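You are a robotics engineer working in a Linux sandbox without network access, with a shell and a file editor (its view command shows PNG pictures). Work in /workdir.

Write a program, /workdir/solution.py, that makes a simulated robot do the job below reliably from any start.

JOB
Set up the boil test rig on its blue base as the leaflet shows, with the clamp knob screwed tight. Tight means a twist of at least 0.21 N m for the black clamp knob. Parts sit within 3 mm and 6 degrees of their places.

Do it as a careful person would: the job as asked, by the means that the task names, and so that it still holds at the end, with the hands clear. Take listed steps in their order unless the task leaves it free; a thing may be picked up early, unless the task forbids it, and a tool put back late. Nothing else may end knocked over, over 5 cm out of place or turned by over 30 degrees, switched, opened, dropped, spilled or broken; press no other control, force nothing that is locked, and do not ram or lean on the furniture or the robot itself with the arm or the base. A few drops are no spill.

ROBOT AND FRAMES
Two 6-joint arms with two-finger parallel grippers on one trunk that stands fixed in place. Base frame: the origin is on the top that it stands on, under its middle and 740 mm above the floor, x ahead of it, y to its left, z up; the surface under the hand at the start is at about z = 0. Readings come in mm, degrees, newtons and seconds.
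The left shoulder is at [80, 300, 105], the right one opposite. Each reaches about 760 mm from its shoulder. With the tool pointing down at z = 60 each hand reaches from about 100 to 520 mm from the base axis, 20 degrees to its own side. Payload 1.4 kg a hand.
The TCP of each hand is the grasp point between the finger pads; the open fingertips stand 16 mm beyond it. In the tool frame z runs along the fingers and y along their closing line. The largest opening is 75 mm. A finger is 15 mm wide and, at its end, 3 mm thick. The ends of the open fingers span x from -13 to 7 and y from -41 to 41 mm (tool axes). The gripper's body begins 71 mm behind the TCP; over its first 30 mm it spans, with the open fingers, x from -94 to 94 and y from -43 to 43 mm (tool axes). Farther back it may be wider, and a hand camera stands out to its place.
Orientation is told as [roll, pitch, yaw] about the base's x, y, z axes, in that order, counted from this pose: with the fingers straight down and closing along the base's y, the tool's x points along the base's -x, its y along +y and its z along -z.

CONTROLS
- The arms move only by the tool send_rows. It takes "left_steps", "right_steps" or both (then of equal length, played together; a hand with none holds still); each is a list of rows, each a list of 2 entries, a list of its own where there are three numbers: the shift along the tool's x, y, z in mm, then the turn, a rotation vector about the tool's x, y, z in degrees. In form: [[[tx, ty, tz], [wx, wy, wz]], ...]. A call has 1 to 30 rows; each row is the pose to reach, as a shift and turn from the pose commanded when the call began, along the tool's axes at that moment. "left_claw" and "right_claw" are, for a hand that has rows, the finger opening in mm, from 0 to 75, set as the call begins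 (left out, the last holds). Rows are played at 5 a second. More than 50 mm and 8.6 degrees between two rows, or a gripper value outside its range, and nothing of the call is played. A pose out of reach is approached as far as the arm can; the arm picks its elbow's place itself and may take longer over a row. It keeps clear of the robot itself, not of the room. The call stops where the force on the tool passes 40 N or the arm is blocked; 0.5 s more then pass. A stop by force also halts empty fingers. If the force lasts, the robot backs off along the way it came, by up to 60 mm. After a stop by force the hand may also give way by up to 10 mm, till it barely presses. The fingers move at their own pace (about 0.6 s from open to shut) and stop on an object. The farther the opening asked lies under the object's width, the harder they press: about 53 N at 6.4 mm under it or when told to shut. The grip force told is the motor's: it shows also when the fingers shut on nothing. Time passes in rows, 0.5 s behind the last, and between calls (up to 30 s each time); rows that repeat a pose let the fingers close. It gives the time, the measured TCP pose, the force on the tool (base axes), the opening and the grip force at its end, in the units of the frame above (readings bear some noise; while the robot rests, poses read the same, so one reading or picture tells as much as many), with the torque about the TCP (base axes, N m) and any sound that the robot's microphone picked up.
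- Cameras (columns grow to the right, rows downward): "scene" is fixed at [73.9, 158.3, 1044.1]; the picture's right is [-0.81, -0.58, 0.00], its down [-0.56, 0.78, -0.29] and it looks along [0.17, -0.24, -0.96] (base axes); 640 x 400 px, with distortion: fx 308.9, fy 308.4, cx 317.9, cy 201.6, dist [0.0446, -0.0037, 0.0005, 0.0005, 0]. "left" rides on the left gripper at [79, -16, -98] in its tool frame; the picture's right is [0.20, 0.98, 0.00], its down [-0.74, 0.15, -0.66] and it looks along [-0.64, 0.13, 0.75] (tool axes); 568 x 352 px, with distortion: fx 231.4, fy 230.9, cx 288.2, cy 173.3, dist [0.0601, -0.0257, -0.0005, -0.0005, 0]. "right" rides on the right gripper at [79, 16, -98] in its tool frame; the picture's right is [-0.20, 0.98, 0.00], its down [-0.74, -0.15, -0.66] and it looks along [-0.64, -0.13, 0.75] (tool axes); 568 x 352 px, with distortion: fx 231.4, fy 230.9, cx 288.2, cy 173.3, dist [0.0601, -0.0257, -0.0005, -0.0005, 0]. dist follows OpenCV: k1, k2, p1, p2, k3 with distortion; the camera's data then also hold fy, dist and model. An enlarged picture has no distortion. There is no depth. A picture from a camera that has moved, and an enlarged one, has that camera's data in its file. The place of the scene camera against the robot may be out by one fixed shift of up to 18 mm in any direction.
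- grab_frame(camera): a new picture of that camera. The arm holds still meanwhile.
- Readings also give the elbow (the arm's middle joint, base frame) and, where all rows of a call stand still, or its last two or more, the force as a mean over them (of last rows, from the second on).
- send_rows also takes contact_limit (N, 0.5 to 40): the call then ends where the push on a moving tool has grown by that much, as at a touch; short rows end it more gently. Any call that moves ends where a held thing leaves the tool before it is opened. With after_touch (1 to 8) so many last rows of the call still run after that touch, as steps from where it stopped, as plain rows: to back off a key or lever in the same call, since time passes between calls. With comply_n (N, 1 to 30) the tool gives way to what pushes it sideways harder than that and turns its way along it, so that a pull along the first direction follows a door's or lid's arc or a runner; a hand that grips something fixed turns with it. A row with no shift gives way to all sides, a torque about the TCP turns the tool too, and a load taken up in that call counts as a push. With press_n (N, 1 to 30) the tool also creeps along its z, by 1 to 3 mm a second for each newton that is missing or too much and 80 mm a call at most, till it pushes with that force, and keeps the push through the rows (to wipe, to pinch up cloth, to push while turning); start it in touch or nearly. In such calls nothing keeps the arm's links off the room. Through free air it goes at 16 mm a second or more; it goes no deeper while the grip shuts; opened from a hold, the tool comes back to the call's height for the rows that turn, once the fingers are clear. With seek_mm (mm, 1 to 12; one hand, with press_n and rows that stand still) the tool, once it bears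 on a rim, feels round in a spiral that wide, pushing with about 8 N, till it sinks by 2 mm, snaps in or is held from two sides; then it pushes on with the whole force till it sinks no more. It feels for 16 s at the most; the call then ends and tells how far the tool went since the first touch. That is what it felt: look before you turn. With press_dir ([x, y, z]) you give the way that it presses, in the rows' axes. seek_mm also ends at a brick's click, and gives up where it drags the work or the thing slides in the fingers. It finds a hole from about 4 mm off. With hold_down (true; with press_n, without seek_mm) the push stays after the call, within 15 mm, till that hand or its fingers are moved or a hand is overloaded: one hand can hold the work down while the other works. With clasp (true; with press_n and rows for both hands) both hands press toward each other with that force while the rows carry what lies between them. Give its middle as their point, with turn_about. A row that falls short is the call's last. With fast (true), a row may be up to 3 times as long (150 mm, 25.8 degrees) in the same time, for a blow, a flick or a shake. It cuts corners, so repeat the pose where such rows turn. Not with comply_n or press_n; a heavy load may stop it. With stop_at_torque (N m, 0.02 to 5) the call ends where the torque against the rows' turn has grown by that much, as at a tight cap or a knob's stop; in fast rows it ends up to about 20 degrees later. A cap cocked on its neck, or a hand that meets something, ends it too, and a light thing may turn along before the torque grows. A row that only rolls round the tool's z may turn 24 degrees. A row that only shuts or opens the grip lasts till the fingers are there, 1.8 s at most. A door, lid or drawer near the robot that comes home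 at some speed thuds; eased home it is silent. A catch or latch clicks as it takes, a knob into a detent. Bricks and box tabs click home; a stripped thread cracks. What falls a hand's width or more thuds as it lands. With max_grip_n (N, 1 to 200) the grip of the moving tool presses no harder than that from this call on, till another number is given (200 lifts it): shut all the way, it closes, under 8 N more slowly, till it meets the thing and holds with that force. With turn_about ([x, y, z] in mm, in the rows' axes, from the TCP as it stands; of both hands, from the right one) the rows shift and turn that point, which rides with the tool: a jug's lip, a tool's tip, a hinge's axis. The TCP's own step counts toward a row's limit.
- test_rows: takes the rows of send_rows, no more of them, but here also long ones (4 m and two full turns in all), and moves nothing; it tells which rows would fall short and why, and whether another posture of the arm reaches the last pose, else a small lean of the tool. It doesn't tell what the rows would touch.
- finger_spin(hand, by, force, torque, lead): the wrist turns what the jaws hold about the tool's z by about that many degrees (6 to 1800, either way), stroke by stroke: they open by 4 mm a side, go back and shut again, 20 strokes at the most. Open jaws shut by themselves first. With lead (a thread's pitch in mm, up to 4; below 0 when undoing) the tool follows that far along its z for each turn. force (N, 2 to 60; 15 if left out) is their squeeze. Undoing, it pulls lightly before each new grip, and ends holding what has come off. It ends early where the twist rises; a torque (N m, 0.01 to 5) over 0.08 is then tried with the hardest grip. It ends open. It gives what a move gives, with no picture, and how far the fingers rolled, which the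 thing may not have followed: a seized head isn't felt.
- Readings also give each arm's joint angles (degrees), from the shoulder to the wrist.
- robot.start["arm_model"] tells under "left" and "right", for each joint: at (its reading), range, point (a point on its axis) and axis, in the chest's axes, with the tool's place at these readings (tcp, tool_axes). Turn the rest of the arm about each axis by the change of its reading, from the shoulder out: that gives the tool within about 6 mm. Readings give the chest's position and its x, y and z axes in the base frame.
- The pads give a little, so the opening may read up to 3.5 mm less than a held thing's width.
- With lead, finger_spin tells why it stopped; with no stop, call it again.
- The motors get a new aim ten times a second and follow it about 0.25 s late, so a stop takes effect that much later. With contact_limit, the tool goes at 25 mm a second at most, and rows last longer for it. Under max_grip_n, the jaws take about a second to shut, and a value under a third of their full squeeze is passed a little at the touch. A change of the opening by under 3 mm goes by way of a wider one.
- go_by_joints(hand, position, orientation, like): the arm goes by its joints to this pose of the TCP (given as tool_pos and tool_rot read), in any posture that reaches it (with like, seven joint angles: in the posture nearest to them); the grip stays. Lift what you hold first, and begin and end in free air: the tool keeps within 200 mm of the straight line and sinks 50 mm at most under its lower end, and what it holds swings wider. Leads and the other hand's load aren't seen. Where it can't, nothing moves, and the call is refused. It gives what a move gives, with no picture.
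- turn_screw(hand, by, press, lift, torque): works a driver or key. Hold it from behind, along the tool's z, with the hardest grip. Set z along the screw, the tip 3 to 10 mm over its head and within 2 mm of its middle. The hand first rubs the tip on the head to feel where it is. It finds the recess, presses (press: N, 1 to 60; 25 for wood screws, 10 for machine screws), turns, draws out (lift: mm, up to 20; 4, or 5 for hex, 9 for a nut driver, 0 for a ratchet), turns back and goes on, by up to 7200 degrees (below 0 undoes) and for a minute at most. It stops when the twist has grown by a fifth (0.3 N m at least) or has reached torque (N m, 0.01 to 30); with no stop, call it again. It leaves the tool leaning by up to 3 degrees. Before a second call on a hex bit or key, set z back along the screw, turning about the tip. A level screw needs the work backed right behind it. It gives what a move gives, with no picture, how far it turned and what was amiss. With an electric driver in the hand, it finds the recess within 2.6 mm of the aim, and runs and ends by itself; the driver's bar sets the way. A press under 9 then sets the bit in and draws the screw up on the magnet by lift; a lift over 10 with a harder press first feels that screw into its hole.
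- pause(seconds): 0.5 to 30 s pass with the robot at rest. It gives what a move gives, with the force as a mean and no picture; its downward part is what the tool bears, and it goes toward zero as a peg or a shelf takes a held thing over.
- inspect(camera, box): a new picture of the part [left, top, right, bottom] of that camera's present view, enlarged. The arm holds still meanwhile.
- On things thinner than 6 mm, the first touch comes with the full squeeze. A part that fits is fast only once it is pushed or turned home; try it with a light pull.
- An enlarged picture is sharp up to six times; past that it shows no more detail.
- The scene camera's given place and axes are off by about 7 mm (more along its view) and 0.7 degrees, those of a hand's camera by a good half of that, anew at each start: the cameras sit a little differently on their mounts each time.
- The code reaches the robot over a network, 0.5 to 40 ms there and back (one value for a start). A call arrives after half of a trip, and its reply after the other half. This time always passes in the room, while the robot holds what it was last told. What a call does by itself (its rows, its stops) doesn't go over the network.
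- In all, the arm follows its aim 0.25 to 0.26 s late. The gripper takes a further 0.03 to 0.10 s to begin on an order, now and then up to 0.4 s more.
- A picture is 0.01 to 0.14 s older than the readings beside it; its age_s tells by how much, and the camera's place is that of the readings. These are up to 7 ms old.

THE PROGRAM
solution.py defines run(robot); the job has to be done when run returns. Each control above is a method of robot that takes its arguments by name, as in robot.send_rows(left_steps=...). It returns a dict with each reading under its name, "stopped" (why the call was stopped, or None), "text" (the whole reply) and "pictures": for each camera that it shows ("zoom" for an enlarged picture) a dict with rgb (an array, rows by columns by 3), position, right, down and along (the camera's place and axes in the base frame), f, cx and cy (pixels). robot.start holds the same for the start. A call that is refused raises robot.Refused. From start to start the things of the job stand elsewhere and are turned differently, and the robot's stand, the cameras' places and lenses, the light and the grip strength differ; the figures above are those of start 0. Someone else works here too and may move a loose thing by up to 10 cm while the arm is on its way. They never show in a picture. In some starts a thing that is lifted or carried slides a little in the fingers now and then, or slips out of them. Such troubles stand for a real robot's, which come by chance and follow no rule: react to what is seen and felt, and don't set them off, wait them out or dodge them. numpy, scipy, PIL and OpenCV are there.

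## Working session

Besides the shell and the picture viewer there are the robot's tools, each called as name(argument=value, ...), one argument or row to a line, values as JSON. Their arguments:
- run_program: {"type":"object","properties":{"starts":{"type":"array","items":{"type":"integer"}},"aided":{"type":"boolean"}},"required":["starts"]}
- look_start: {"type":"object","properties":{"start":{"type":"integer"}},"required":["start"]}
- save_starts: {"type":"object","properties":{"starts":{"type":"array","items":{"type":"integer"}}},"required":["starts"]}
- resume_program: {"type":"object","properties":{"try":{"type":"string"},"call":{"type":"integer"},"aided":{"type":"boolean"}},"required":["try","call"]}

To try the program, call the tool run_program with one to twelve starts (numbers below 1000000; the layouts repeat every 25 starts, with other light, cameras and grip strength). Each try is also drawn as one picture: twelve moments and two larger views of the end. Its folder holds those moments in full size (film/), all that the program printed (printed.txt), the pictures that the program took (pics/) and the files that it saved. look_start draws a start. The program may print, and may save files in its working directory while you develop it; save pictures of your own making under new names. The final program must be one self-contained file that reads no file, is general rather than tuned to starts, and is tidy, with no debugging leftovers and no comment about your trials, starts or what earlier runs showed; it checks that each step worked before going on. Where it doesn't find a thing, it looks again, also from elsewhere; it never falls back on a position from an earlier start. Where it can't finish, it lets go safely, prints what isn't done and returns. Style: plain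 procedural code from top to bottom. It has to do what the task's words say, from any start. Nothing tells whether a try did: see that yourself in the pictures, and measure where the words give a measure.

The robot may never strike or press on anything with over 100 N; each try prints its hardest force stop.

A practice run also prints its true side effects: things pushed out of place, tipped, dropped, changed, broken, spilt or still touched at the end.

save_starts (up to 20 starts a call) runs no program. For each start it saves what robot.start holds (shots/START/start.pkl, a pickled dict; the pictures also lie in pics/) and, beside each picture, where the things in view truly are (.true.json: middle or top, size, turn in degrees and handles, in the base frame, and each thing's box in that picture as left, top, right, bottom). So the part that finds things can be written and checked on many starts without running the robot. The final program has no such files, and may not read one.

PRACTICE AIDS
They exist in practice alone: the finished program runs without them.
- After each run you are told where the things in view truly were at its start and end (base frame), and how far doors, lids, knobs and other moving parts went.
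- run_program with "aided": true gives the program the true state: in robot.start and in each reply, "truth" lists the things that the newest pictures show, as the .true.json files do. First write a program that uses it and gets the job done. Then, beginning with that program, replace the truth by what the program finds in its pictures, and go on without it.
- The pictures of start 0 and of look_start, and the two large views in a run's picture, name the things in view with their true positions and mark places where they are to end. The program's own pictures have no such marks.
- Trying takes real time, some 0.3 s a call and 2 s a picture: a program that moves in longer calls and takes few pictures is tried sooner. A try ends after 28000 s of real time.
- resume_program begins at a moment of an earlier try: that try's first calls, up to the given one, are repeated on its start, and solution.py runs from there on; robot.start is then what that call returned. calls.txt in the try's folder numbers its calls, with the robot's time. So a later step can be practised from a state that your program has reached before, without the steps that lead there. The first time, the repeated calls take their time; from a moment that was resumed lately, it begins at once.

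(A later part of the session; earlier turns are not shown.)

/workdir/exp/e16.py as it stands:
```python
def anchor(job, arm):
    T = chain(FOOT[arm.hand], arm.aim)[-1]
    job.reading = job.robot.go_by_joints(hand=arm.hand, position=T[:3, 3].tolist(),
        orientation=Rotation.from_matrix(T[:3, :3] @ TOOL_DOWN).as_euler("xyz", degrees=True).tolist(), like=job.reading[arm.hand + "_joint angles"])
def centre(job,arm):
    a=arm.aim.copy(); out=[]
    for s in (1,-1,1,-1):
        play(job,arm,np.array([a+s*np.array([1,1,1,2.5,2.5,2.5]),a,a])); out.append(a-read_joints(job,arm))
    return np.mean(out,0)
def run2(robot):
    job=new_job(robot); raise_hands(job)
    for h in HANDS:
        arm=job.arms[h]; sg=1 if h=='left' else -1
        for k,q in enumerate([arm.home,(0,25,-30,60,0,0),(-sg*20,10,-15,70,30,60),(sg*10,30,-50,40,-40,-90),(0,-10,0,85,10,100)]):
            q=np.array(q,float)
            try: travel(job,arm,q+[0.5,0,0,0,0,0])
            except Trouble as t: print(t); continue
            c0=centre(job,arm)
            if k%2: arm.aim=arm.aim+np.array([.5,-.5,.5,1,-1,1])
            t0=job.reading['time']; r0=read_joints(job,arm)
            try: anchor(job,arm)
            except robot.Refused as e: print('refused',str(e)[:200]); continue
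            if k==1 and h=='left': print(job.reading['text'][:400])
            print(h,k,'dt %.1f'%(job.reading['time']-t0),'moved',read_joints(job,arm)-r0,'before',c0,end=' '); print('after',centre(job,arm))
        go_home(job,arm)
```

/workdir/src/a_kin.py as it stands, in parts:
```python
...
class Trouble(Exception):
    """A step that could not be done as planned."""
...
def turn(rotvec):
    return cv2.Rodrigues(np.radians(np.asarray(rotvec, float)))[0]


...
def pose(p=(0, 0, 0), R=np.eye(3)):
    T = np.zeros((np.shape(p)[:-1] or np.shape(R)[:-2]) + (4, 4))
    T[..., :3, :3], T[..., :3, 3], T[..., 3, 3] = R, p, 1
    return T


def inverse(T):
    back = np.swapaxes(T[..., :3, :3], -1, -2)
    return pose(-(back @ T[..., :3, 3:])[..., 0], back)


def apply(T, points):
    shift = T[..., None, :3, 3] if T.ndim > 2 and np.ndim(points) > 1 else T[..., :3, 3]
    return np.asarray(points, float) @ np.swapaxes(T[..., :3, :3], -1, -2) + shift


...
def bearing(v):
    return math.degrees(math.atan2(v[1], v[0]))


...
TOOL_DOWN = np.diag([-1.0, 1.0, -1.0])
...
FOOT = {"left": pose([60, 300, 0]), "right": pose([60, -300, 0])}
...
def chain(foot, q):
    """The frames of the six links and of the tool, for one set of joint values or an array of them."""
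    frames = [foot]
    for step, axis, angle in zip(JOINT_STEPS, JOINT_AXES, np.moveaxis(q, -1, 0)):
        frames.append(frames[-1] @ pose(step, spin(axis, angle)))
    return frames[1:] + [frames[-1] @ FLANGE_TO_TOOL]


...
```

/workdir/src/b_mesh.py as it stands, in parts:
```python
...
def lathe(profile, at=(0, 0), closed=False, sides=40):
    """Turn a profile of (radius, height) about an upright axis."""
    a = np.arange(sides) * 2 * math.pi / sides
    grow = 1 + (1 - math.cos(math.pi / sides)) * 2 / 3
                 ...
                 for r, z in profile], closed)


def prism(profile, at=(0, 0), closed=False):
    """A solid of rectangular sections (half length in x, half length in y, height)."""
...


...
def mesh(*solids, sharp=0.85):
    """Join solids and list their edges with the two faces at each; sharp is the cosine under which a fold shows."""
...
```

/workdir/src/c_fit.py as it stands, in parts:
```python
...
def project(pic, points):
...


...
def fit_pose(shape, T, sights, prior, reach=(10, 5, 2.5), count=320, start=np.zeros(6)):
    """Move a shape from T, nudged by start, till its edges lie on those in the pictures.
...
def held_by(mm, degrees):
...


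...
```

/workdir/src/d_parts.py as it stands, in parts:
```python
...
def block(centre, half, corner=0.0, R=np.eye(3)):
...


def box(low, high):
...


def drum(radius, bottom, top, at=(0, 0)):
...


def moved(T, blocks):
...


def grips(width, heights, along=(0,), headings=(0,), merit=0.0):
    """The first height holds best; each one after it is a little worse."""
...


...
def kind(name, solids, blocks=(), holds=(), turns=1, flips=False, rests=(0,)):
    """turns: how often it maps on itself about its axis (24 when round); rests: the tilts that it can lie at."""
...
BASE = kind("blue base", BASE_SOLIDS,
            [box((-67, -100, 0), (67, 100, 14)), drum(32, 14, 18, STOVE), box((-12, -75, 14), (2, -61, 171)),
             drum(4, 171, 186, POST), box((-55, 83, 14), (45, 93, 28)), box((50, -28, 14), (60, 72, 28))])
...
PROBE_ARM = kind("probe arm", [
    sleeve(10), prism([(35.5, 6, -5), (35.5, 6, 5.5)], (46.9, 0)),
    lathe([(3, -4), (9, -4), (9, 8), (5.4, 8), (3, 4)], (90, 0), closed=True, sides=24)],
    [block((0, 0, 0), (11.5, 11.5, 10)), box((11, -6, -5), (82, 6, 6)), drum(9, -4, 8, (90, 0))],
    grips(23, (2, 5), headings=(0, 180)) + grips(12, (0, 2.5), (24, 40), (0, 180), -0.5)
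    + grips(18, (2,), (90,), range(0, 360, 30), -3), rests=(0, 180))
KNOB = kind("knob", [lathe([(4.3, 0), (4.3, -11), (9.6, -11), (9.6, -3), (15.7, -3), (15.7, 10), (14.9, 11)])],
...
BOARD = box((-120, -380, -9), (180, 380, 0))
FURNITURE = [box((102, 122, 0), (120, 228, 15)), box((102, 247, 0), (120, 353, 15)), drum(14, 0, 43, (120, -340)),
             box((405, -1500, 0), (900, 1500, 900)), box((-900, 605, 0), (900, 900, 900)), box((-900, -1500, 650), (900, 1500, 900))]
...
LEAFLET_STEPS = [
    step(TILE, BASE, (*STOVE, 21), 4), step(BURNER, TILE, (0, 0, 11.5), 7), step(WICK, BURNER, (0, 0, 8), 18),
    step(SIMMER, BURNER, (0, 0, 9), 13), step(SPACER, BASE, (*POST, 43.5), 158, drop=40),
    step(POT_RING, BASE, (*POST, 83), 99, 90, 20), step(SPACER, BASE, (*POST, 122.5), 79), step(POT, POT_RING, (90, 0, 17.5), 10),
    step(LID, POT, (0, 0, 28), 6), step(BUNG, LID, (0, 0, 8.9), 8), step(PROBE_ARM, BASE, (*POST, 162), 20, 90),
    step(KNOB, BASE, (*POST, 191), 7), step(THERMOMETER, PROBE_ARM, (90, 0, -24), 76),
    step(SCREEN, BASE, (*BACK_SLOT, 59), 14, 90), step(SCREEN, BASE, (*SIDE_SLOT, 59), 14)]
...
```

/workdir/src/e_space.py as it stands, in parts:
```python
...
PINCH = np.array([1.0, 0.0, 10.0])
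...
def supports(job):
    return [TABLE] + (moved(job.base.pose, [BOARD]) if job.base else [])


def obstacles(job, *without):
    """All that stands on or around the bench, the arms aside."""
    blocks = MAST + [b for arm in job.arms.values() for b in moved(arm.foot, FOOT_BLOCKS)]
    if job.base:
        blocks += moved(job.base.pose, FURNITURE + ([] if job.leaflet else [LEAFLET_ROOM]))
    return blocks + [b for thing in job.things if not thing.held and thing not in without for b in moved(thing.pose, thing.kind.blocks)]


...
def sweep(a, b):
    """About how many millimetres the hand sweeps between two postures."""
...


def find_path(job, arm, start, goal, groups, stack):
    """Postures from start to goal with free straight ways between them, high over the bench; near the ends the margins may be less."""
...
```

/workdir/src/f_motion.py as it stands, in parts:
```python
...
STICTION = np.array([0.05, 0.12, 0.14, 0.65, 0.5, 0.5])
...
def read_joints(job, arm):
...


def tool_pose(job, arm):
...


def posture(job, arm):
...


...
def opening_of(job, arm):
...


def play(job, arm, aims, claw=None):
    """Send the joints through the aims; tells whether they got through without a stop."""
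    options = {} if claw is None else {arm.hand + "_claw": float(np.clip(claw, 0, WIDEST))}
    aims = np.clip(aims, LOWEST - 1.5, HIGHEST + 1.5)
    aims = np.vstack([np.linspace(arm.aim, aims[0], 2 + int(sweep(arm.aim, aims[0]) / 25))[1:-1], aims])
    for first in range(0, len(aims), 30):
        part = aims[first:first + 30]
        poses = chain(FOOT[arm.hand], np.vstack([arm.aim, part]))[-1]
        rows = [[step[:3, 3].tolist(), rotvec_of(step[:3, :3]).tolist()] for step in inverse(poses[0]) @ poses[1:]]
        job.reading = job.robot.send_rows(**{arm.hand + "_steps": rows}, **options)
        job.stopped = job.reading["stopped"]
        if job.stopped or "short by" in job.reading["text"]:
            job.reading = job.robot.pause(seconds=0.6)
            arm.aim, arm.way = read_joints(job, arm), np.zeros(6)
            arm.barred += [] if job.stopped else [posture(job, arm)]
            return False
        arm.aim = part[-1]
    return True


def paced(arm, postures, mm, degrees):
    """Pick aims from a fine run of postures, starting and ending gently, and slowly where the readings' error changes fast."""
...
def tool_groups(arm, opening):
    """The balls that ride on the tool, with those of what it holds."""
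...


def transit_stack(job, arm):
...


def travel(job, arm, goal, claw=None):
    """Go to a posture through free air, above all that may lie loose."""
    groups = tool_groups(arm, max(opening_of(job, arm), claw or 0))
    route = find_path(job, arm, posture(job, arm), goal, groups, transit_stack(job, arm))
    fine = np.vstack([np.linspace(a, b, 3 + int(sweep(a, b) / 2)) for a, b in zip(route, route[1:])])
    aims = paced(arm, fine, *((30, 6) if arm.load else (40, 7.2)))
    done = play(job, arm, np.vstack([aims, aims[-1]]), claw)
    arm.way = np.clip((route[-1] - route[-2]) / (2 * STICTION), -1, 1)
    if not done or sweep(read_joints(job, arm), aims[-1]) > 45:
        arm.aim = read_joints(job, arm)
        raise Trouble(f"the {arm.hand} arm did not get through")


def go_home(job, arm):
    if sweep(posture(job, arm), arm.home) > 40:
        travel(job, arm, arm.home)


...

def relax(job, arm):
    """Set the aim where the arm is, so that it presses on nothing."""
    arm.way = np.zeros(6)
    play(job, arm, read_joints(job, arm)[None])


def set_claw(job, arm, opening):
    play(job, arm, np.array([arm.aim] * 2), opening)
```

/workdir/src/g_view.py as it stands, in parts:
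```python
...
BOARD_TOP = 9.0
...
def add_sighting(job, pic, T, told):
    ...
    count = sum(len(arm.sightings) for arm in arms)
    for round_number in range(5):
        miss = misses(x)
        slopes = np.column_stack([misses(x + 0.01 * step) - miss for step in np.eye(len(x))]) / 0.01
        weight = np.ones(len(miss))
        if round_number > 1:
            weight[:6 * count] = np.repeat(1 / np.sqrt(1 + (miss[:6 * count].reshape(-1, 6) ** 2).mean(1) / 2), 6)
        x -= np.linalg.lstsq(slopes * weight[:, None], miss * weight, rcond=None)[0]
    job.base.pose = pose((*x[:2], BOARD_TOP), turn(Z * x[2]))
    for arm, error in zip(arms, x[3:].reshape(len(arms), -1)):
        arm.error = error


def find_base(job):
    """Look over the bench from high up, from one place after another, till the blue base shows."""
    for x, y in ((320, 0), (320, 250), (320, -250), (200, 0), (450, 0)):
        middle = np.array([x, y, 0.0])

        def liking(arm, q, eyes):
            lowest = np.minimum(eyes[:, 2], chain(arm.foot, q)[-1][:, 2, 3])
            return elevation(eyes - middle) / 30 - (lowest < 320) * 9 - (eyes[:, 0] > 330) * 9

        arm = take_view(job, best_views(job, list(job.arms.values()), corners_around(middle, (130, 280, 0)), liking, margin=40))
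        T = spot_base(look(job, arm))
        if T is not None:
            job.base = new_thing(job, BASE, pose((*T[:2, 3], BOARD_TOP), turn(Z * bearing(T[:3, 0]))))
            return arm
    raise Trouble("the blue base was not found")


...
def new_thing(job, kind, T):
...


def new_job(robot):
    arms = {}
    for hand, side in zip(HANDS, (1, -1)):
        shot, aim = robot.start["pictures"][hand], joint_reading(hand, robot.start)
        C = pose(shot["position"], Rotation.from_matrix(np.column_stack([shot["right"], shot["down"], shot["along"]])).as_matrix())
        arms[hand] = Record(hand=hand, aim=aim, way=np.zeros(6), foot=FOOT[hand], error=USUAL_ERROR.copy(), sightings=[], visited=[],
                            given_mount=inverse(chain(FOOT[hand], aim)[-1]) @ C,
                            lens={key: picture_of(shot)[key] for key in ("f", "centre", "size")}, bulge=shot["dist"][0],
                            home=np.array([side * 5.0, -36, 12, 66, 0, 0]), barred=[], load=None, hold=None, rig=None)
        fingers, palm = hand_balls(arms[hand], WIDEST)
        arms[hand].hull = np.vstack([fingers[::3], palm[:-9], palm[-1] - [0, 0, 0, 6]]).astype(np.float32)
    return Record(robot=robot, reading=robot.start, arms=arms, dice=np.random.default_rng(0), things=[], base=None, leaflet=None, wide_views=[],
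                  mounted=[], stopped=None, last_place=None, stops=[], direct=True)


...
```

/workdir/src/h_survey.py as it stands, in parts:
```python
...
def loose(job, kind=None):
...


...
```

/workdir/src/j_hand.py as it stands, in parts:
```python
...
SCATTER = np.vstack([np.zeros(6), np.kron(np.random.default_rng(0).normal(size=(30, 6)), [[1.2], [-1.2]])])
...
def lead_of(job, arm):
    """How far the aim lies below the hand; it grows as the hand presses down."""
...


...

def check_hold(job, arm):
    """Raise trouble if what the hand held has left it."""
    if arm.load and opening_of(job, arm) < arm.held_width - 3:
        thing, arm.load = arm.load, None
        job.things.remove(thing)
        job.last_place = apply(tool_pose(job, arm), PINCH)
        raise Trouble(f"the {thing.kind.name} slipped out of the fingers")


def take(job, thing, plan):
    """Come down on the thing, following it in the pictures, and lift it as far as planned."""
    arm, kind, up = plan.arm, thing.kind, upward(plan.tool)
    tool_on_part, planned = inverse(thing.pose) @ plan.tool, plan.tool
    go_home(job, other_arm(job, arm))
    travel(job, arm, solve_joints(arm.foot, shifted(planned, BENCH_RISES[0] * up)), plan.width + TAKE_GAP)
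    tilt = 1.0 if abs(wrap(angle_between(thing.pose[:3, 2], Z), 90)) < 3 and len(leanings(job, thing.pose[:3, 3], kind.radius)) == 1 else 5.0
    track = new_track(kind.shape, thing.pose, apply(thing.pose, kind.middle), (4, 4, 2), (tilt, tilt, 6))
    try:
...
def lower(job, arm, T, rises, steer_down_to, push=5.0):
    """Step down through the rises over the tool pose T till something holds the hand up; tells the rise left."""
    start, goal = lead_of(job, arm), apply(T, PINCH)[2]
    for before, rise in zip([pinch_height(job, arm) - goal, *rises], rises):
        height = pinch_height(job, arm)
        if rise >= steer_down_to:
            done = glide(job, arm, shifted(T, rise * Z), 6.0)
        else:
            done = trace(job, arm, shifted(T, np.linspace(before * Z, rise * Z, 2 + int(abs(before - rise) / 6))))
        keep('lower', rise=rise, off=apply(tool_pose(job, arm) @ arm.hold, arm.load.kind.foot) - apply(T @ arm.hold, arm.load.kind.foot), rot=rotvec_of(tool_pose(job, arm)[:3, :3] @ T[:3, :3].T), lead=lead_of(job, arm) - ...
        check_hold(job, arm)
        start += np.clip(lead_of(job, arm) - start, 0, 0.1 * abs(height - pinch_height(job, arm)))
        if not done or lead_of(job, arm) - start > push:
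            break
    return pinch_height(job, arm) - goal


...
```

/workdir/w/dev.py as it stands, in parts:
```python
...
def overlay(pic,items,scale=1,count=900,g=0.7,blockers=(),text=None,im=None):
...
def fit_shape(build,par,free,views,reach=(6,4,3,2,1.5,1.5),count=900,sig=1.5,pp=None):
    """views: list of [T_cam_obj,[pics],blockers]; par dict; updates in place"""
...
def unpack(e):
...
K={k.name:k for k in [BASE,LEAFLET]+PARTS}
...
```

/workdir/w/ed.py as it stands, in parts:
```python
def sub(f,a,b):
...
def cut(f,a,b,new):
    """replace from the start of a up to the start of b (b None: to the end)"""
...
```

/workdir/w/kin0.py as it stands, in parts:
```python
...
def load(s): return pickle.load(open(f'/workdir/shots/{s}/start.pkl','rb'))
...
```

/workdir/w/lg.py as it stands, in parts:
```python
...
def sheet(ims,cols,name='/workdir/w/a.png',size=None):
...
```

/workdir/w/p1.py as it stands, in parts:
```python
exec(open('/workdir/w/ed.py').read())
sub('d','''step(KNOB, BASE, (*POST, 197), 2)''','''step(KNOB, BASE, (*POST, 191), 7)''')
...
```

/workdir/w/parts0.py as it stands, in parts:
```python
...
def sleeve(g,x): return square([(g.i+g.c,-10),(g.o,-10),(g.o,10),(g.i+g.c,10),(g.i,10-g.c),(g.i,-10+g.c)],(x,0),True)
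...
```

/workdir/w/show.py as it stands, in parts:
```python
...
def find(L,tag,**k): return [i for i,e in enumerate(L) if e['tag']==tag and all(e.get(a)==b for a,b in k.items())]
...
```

View /workdir/w/a.png

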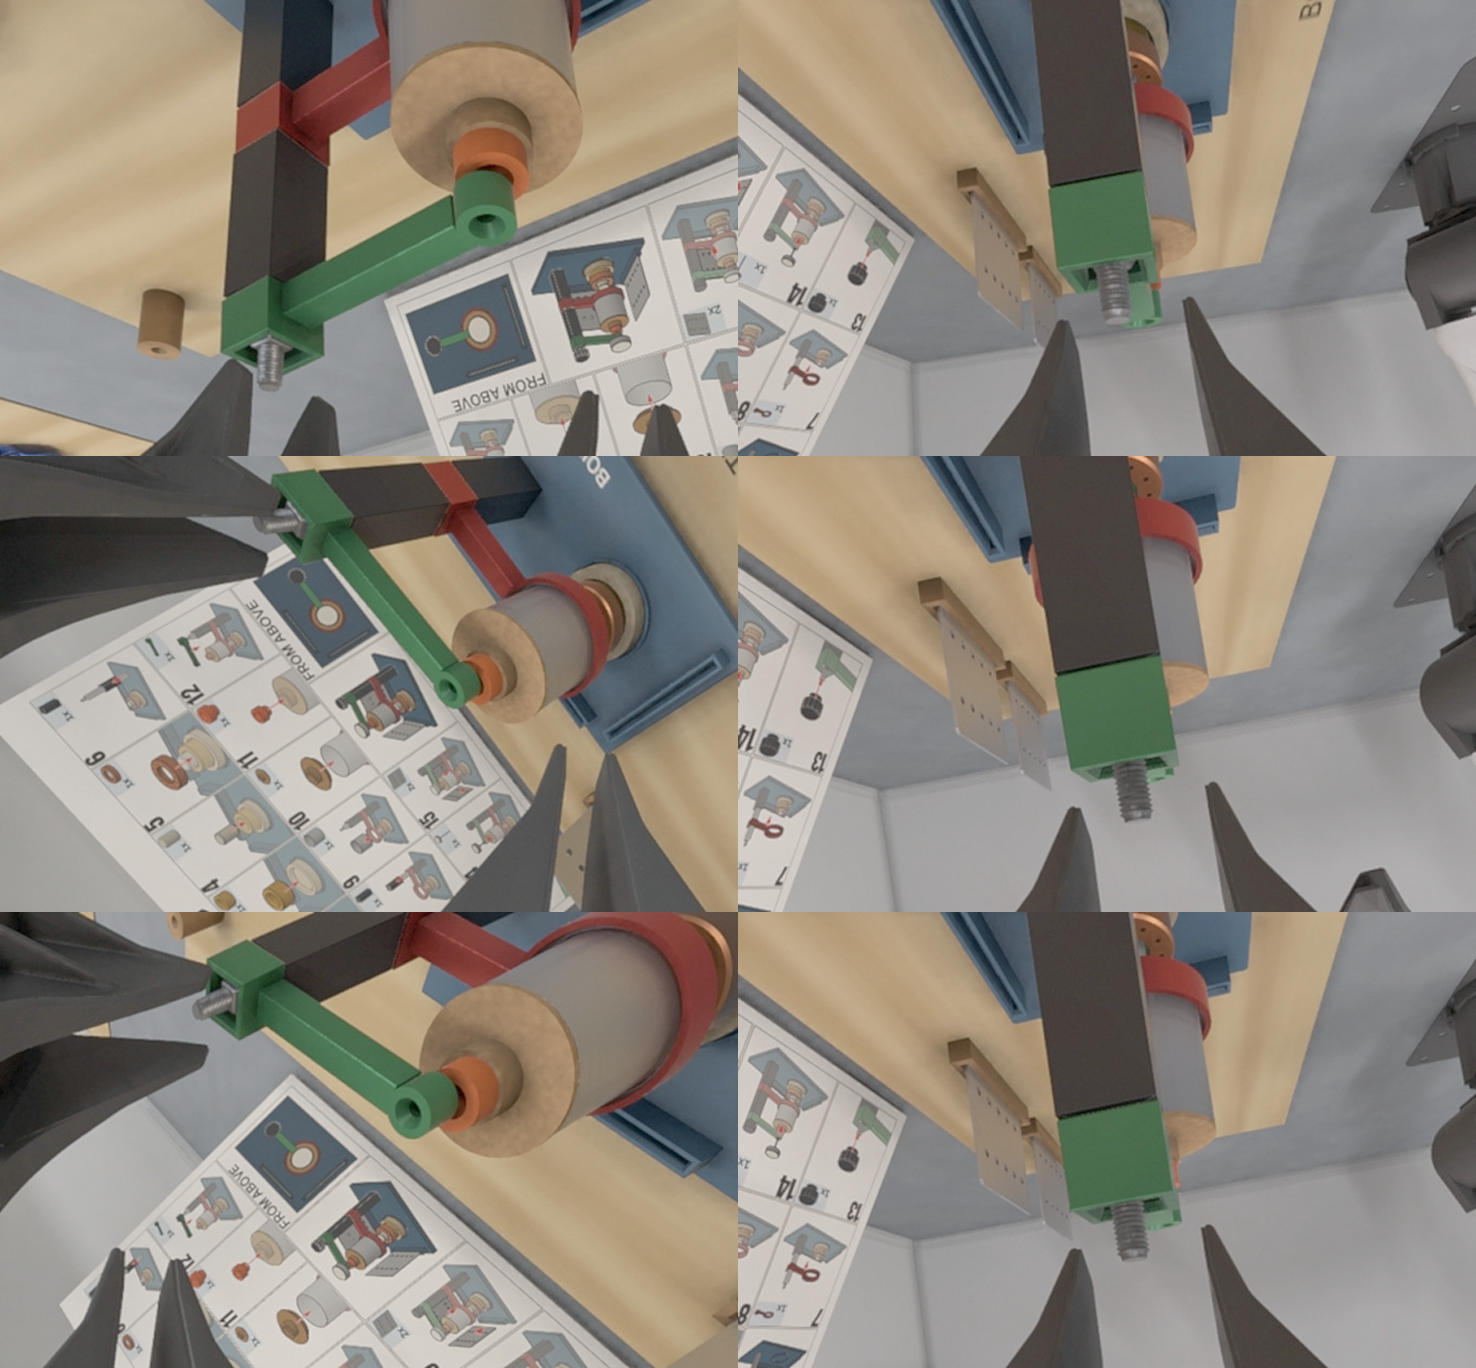

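```bash
cd /workdir/w; cat > v35.py <<'E'
exec(open('show.py').read())
def build(p): return mesh(sleeve(10), prism([((p['x1']-11.4)/2, p['w'], p['b0']), ((p['x1']-11.4)/2, p['w'], p['b1'])], ((p['x1']+11.4)/2, 0)),
    lathe([(3, p['e0']), (p['r'], p['e0']), (p['r'], p['e1']), (p['c'], p['e1']), (3, p['e1']-4)], (p['ex'], 0), closed=True, sides=24))
par=dict(x1=81.5,w=6,b0=-10,b1=1,e0=-10,e1=2,r=9,c=5.4,ex=90)
views=[]
for s in (4,6):
    L=load(30,s)
    for i in find(L,'seated',kind='probe arm'):
        for n in L[i]['ns'][:1]:
            pic=unpack(L[n]); back=inverse(pic['pose']); base=L[n]['state']['things'][0][1]
            bl=[(K[nm].shape,back@T) for nm,T,h,sd in L[n]['state']['things'] if sd and nm!='leaflet']+[(m,back@T) for m,T in pic['grippers']]
            views.append([back@base@LEAFLET_STEPS[10].place@pose(R=turn(Y*2.5)),[pic],bl])
    for i in find(L,'take',kind='probe arm')[::3]:
        pic=unpack(L[L[i]['n']]); back=inverse(pic['pose'])
        if not L[i]['pose'][2,3]>100: views.append([back@L[i]['pose'],[pic],[(m,back@T) for m,T in pic['grippers']]])
print(len(views))
m=build(par)
for v in views:
    v[0]=max((fit_pose(m,v[0],[(v[1][0],np.eye(4),v[2])],held_by(3,3),(12,8,5,3),400,st) for st in SCATTER[:13]*1.5),key=lambda f:f.share).pose
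fit_shape(build,par,list(par),views,reach=(4,3,2,1.5,1.5),pp=held_by(2,2))
print({k:round(v,2) for k,v in par.items()})
m=build(par)
sh=[fit_pose(m,v[0],[(v[1][0],np.eye(4),v[2])],held_by(3,3),(3,2),400).share for v in views]; print(np.array(sh))
sheet([overlay(v[1][0],[(m,v[0])],1.3,count=700,blockers=v[2]) for v in views[:3]+views[-3:]],2)
E
python v35.py
```

```text
11
x1=84.24(0.22) w=5.96(0.03) b0=-9.89(0.10) b1=1.37(0.08) e0=-10.66(0.17) e1=1.80(0.13) r=8.89(0.05) c=5.38(0.07) ex=91.23(0.20)
{'x1': np.float64(84.24), 'w': np.float64(5.96), 'b0': np.float64(-9.89), 'b1': np.float64(1.37), 'e0': np.float64(-10.66), 'e1': np.float64(1.8), 'r': np.float64(8.89), 'c': np.float64(5.38), 'ex': np.float64(91.23)}
[0.83 0.82 0.82 0.8  0.83 0.83 0.75 0.5  0.88 0.69 0.63]
```

View /workdir/w/a.png

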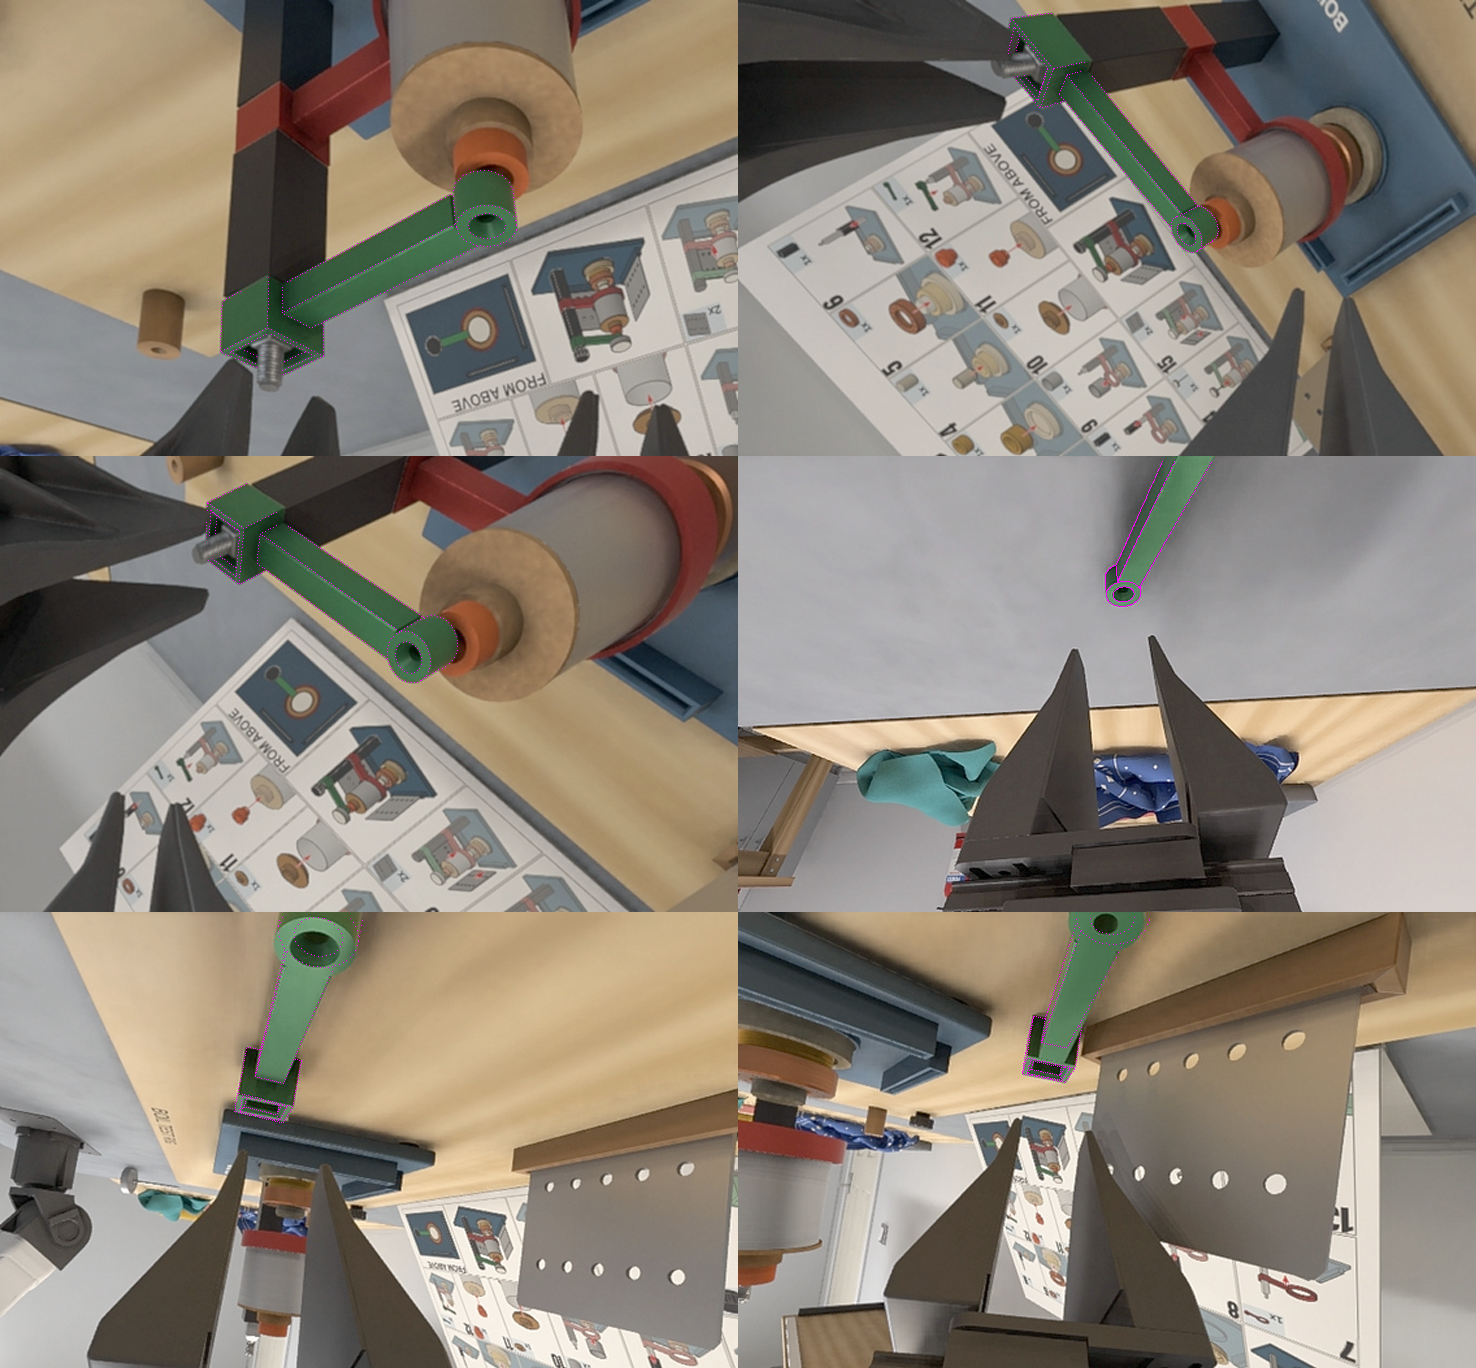

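```bash
cd /workdir; cp -r src w/src_bak2; cat w/ed.py; python - <<'E'
exec(open('/workdir/w/ed.py').read())
sub('d','''    sleeve(10), prism([(35.5, 6, -5), (35.5, 6, 5.5)], (46.9, 0)),
    lathe([(3, -4), (9, -4), (9, 8), (5.4, 8), (3, 4)], (90, 0), closed=True, sides=24)],
    [block((0, 0, 0), (11.5, 11.5, 10)), box((11, -6, -5), (82, 6, 6)), drum(9, -4, 8, (90, 0))],
    grips(23, (2, 5), headings=(0, 180)) + grips(12, (0, 2.5), (24, 40), (0, 180), -0.5)
    + grips(18, (2,), (90,), range(0, 360, 30), -3), rests=(0, 180))''','''    sleeve(10), prism([(35.8, 5.9, -10), (35.8, 5.9, 1.6)], (47.2, 0)),
    lathe([(3, -10), (8.9, -10), (8.9, 2), (5.3, 2), (3, -2)], (90, 0), closed=True, sides=24)],
    [block((0, 0, 0), (11.5, 11.5, 10)), box((11, -6, -10), (82, 6, 2)), drum(9, -10, 2, (90, 0))],
    grips(23, (2, 5), headings=(0, 180)) + grips(12, (-2, 0.5), (24, 40), (0, 180), -0.5)
    + grips(18, (-1.5,), (90,), range(0, 360, 30), -3), rests=(0, 180))''')
sub('d','(90, 0, -24), 76','(90, 0, -30), 76')
E
cd w; python - <<'E'
exec(open('show.py').read())
ims=[]
for s in (4,6):
    L=load(30,s); seen=set()
    for i in find(L,'seated'):
        e=L[i]; print(s,e['kind'],'%.2f %.2f'%(e['share'],e['in_view']),e['off'],end=' | ' if len(seen)%2 else '\n')
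        if s==6 and e['kind'] not in seen and e['kind']!='probe arm':
            pic=unpack(L[e['ns'][0]]); back=inverse(pic['pose']); T=back@e['pose']; k=K[e['kind']]
            uv=project(pic,apply(T,k.middle)); r=pic['f']*k.radius*1.15/apply(T,k.middle)[2]; sc=240/r
            im=overlay(pic,[(k.shape,T)],sc,count=500,g=0.6); c=(uv*sc).astype(int); im=np.pad(im,((300,300),(300,300),(0,0)))[c[1]+50:c[1]+550,c[0]+50:c[0]+550]; ims.append(im)
        seen.add(e['kind'])
sheet(ims,4,size=(400,400))
E
```

```text
def sub(f,a,b):
    f=[p for p in __import__('glob').glob('/workdir/src/%s_*.py'%f)][0] if len(f)==1 else f
    s=open(f).read(); assert a in s,(f,a); open(f,'w').write(s.replace(a,b,1))
def cut(f,a,b,new):
    """replace from the start of a up to the start of b (b None: to the end)"""
    f=[p for p in __import__('glob').glob('/workdir/src/%s_*.py'%f)][0] if len(f)==1 else f
    s=open(f).read(); i=s.index(a); j=len(s) if b is None else s.index(b,i+1); open(f,'w').write(s[:i]+new+s[j:])
4 heat tile 0.72 1.00 [-0.29  0.27  0.43 -0.14 -0.33  0.02]
4 burner 0.65 0.90 [ 1.05  0.41  0.68  0.15 -0.42 -0.52] | 4 wick 0.74 0.70 [ 0.15 -0.4  -0.74 -0.34 -0.16  0.08]
4 simmer ring 0.85 0.79 [-0.15  0.55 -0.1   0.14  0.03 -0.33] | 4 spacer 0.81 0.55 [-0.18  0.5   0.54  0.07 -0.28 -0.29]
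4 pot ring 0.63 0.82 [ 0.23 -0.04 -1.26 -0.89  1.84  0.48] | 4 spacer 0.74 0.82 [ 0.45  0.14  1.57 -0.21  0.08  0.19]
4 pot 0.61 0.86 [ 0.73 -0.04 -1.79  0.29  1.85  0.51]
4 lid 0.73 1.00 [ 1.52  0.12 -2.04  0.6   2.3  -0.08] | 4 bung 0.82 0.86 [ 1.31 -1.19 -1.34  0.64  1.6  -1.14]
4 bung 0.76 0.88 [ 1.79 -1.02 -1.5   1.01  2.24 -0.22] | 4 probe arm 0.50 0.93 [ 1.11 -0.03 -3.17  0.49  6.56  1.1 ] | 4 probe arm 0.60 0.91 [ 0.02  0.52 -3.94 -0.65  6.57  0.96]
4 probe arm 0.55 0.92 [ 0.82  0.7  -3.64 -0.22  6.38  1.03]
4 probe arm 0.59 0.79 [ 0.04 -0.44 -3.74 -0.16  6.54  0.05]
4 probe arm 0.59 0.88 [-0.06  0.08 -4.6  -0.47  6.98  0.23]
4 probe arm 0.54 0.88 [ 0.24  0.54 -4.   -0.53  6.95  0.57]
6 heat tile 0.73 1.00 [ 0.53 -0.41  0.39 -0.15 -0.09  0.13]
6 burner 0.72 0.89 [ 1.15  0.23  0.69 -0.12 -0.17 -0.16] | 6 wick 0.77 0.75 [ 1.76  0.52 -0.65  0.2  -0.19  0.15]
6 wick 0.74 0.79 [ 0.75  1.03 -0.73  0.43 -0.04  0.3 ] | 6 simmer ring 0.87 0.78 [ 0.9   0.68 -0.35 -0.19  0.09 -0.28] | 6 spacer 0.84 0.80 [ 0.11 -0.64 -0.05  0.29  0.07 -0.26]
6 pot ring 0.63 0.85 [-0.06 -0.19 -1.92 -0.21  2.11 -0.36] | 6 spacer 0.86 0.78 [ 0.11 -0.16  0.53 -0.52 -0.14 -0.69]
6 pot 0.71 0.87 [ 0.32 -0.34 -1.25  0.41  1.63  0.12]
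6 pot 0.76 0.85 [ 0.03  0.52 -1.94 -0.37  2.   -0.71] | 6 lid 0.76 0.92 [ 1.42  0.24 -2.55  0.33  2.29 -0.23] | 6 bung 0.91 0.89 [ 1.39 -0.24 -2.15  0.18  2.05  0.11]
6 probe arm 0.54 0.95 [ 0.4   0.56 -0.1   0.08  1.85  0.61] | 6 knob 0.59 1.00 [ 0.36 -0.85 -1.65  2.45  1.53  0.12]
```

View /workdir/w/a.png

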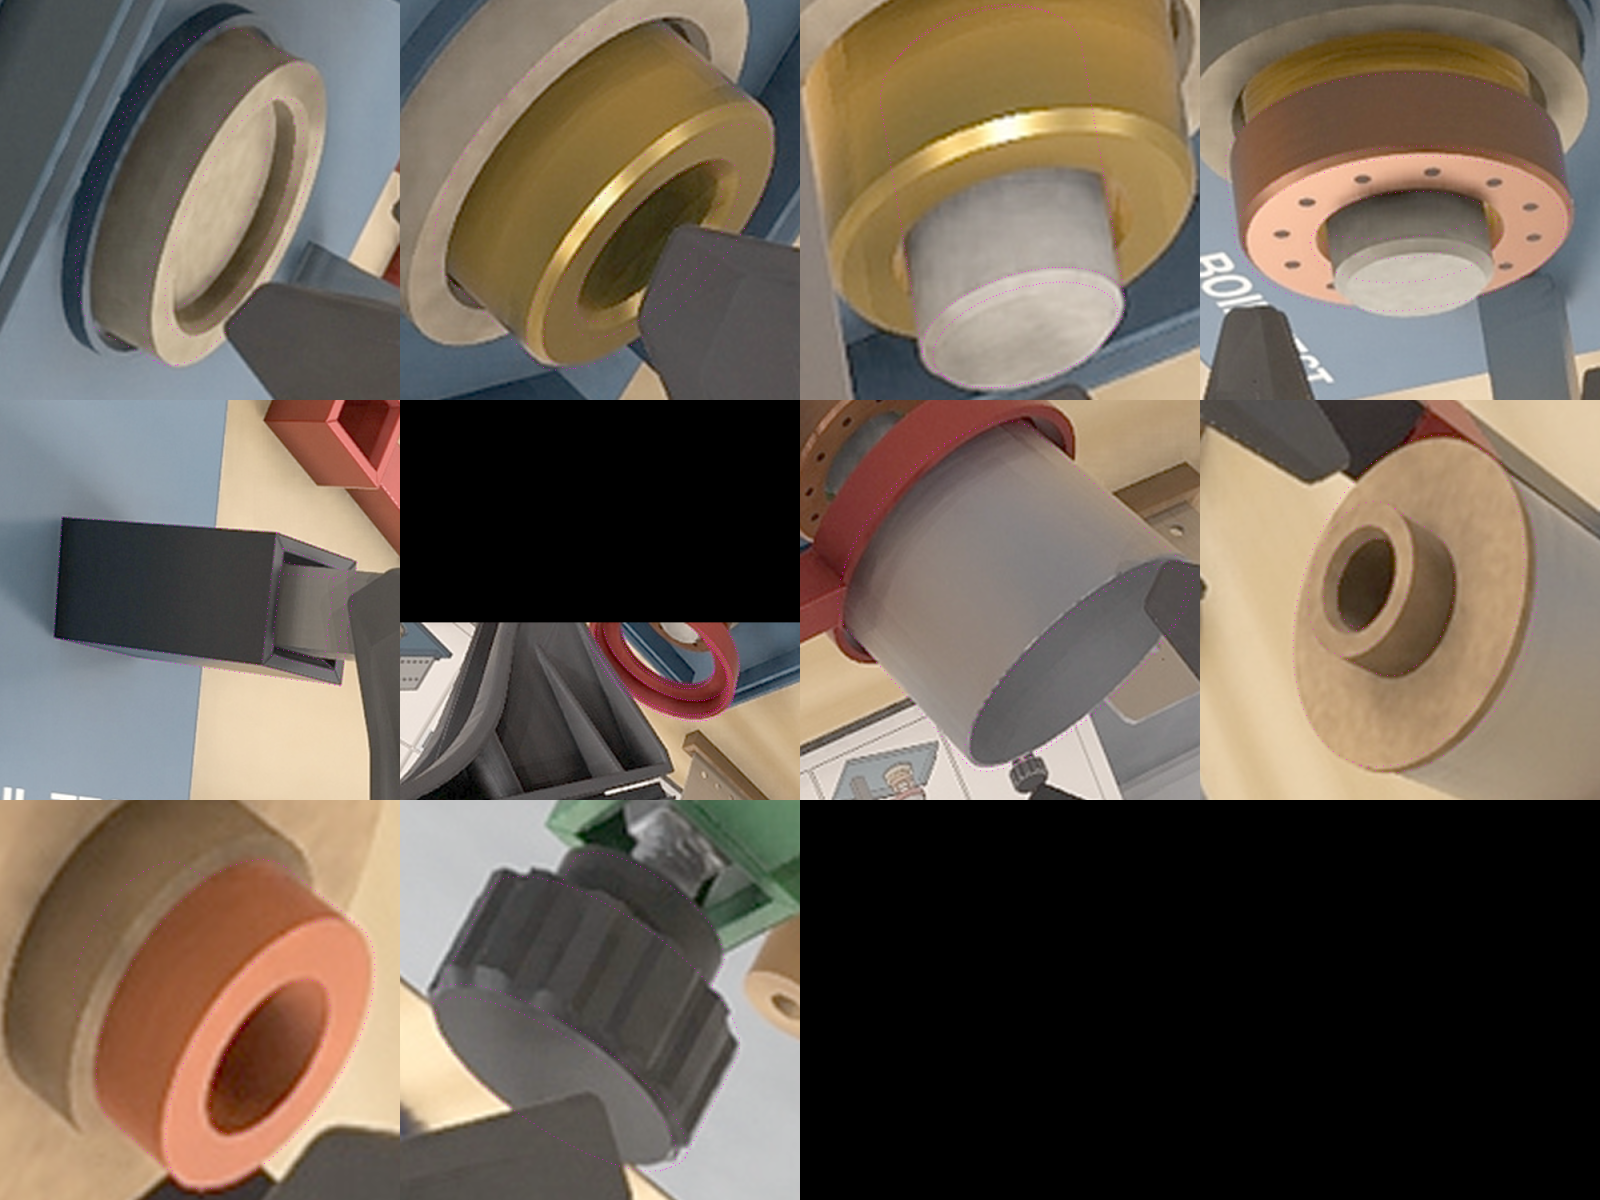

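```bash
cd /workdir; python - <<'E'
exec(open('/workdir/w/ed.py').read())
# --- motion
sub('f','arm.aim, arm.way = read_joints(job, arm), np.zeros(6)\n','arm.aim, arm.way, arm.slack = read_joints(job, arm), np.zeros(6), np.zeros(6)\n')
cut('f','def travel(','def go_home','''def anchor(job, arm):
    """Rows only add up, so the robot's aim can stray from the one kept here; this sets it anew."""
    T = chain(FOOT[arm.hand], arm.aim)[-1]
    angles = Rotation.from_matrix(T[:3, :3] @ TOOL_DOWN).as_euler("xyz", degrees=True)
    try:
        job.reading = job.robot.go_by_joints(hand=arm.hand, position=T[:3, 3].tolist(), orientation=angles.tolist(),
                                             like=job.reading[arm.hand + "_joint angles"])
    except job.robot.Refused:
        arm.aim = read_joints(job, arm)


def lose_load(job, arm):
    thing, arm.load = arm.load, None
    job.things.remove(thing)
    job.last_place = apply(tool_pose(job, arm), PINCH)
    raise Trouble(f"the {thing.kind.name} slipped out of the fingers")


def check_hold(job, arm):
    if arm.load and opening_of(job, arm) < arm.held_width - 3:
        lose_load(job, arm)


def travel(job, arm, goal, claw=None):
    """Go to a posture through free air, above all that may lie loose."""
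    groups = tool_groups(arm, max(opening_of(job, arm), claw or 0))
    route = find_path(job, arm, posture(job, arm), goal, groups, transit_stack(job, arm))
    fine = np.vstack([np.linspace(a, b, 3 + int(sweep(a, b) / 2)) for a, b in zip(route, route[1:])])
    aims = paced(arm, fine, *((30, 6) if arm.load else (40, 7.2)))
    done = play(job, arm, np.vstack([aims, aims[-1]]), claw)
    check_hold(job, arm)
    if not done or sweep(read_joints(job, arm), aims[-1]) > 45:
        arm.aim = read_joints(job, arm)
        raise Trouble(f"the {arm.hand} arm did not get through")
    arm.way = np.clip((route[-1] - route[-2]) / (2 * STICTION), -1, 1)
    if sweep(read_joints(job, arm), arm.aim) > 7.5:
        anchor(job, arm)


''')
cut('f','def relax(','def set_claw','''def relax(job, arm):
    """Bring the aim back to the lead that it had in free air, so that the hand presses on nothing."""
    play(job, arm, (read_joints(job, arm) + arm.slack)[None])


''')
cut('j','def check_hold(','def take(','')
sub('j','''    start, goal = lead_of(job, arm), apply(T, PINCH)[2]
''','''    start, goal, arm.slack = lead_of(job, arm), apply(T, PINCH)[2], arm.aim - read_joints(job, arm)
''')
sub('g','way=np.zeros(6), foot','way=np.zeros(6), slack=np.zeros(6), foot')
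# --- bench frame apart from the base
sub('g','''            job.base = new_thing(job, BASE, pose((*T[:2, 3], BOARD_TOP), turn(Z * bearing(T[:3, 0]))))
''','''            job.bench = pose((*T[:2, 3], BOARD_TOP), turn(Z * bearing(T[:3, 0])))
            job.base = new_thing(job, BASE, job.bench)
''')
sub('g','    job.base.pose = pose((*x[:2], BOARD_TOP), turn(Z * x[2]))','    job.bench = job.base.pose = pose((*x[:2], BOARD_TOP), turn(Z * x[2]))')
sub('g','things=[], base=None,','things=[], base=None, bench=None,')
sub('g','mounted=[], stopped=None, last_place=None, stops=[], direct=True)','mounted=[], stopped=None, last_place=None, stops=[], direct=True, setbacks=0, leeway=1.0)')
sub('e','moved(job.base.pose, [BOARD])','moved(job.bench, [BOARD])')
sub('e','moved(job.base.pose, FURNITURE','moved(job.bench, FURNITURE')
E
grep -n "job.base.pose" src/h_*.py src/i_*.py; cd w; python - <<'E'
exec(open('show.py').read())
import collections
D=collections.defaultdict(list)
for s in (4,6):
    L=load(30,s)
    for e in L:
        if e['tag']=='hold': D[e['kind'],len(e['ns'])].append((e['share'],e['in_view']))
        if e['tag']=='trim': D['trim',0].append((e['share'],e['in_view']))
for k,v in sorted(D.items()): v=np.array(v); print(k,len(v),'share',np.percentile(v[:,0],[0,10,50]),'view',np.percentile(v[:,1],[0,10,50]))
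E
```

```text
src/h_survey.py:11:    return np.abs(apply(inverse(job.base.pose @ flat[0]), points)[..., :2]) - flat[1][:2]
src/h_survey.py:30:        outward = job.base.pose[:3, k] * np.sign(apply(inverse(job.base.pose @ BOARD[0]), spot)[k])
src/h_survey.py:123:    clear[clear] = on_show(job, pic, points[clear], obstacles(job) + moved(job.base.pose, BOARD_RIM))
src/h_survey.py:128:    x, y, _ = np.moveaxis(points - job.base.pose[1, 3] * Y, -1, 0)
src/h_survey.py:129:    return (x > -45) & (x < job.base.pose[0, 3] + 400) & (y > -575) & (y < 600)
src/h_survey.py:174:    spots = np.array([(x, y, 15.0) for x in range(-10, 640, 25) for y in range(-525, 576, 25)]) + job.base.pose[1, 3] * Y
src/h_survey.py:183:        middle = spots[((apart < 150).sum(1) - np.linalg.norm(spots - job.base.pose[:3, 3], axis=1) / 12).argmax()]
src/i_plan.py:77:    on, place = receiver(job, step).pose @ step.seat, job.base.pose @ step.place
('bung', 1) 3 share [0.81 0.81 0.83] view [0.81 0.81 0.84]
('bung', 2) 10 share [0.59 0.62 0.74] view [0.84 0.85 0.86]
('burner', 1) 3 share [0.68 0.68 0.69] view [0.94 0.94 0.94]
('burner', 2) 6 share [0.63 0.63 0.65] view [0.94 0.94 0.94]
('heat tile', 1) 2 share [0.63 0.64 0.65] view [0.94 0.95 0.95]
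('heat tile', 2) 6 share [0.62 0.64 0.66] view [0.94 0.95 0.95]
('knob', 1) 1 share [0.69 0.69 0.69] view [0.91 0.91 0.91]
('knob', 2) 3 share [0.62 0.62 0.63] view [0.85 0.86 0.86]
('lid', 1) 2 share [0.65 0.66 0.69] view [0.89 0.89 0.9 ]
('lid', 2) 6 share [0.64 0.65 0.71] view [0.88 0.89 0.89]
('pot', 1) 3 share [0.68 0.69 0.72] view [0.82 0.84 0.95]
('pot', 2) 8 share [0.59 0.68 0.75] view [0.84 0.9  0.95]
('pot ring', 1) 4 share [0.61 0.62 0.65] view [0.56 0.58 0.76]
('pot ring', 2) 6 share [0.5  0.53 0.58] view [0.87 0.87 0.88]
('probe arm', 1) 9 share [0.65 0.67 0.73] view [0.44 0.61 0.76]
('probe arm', 2) 18 share [0.43 0.48 0.54] view [0.75 0.78 0.88]
('simmer ring', 1) 2 share [0.83 0.83 0.83] view [0.92 0.93 0.95]
('simmer ring', 2) 6 share [0.73 0.75 0.8 ] view [0.93 0.93 0.94]
('spacer', 1) 4 share [0.8  0.81 0.87] view [0.85 0.85 0.87]
('spacer', 2) 14 share [0.72 0.73 0.77] view [0.85 0.85 0.86]
('trim', 0) 285 share [0.29 0.67 0.75] view [0.01 0.1  0.6 ]
('wick', 1) 3 share [0.63 0.65 0.7 ] view [0.59 0.63 0.8 ]
('wick', 2) 8 share [0.66 0.69 0.72] view [0.58 0.59 0.83]
```

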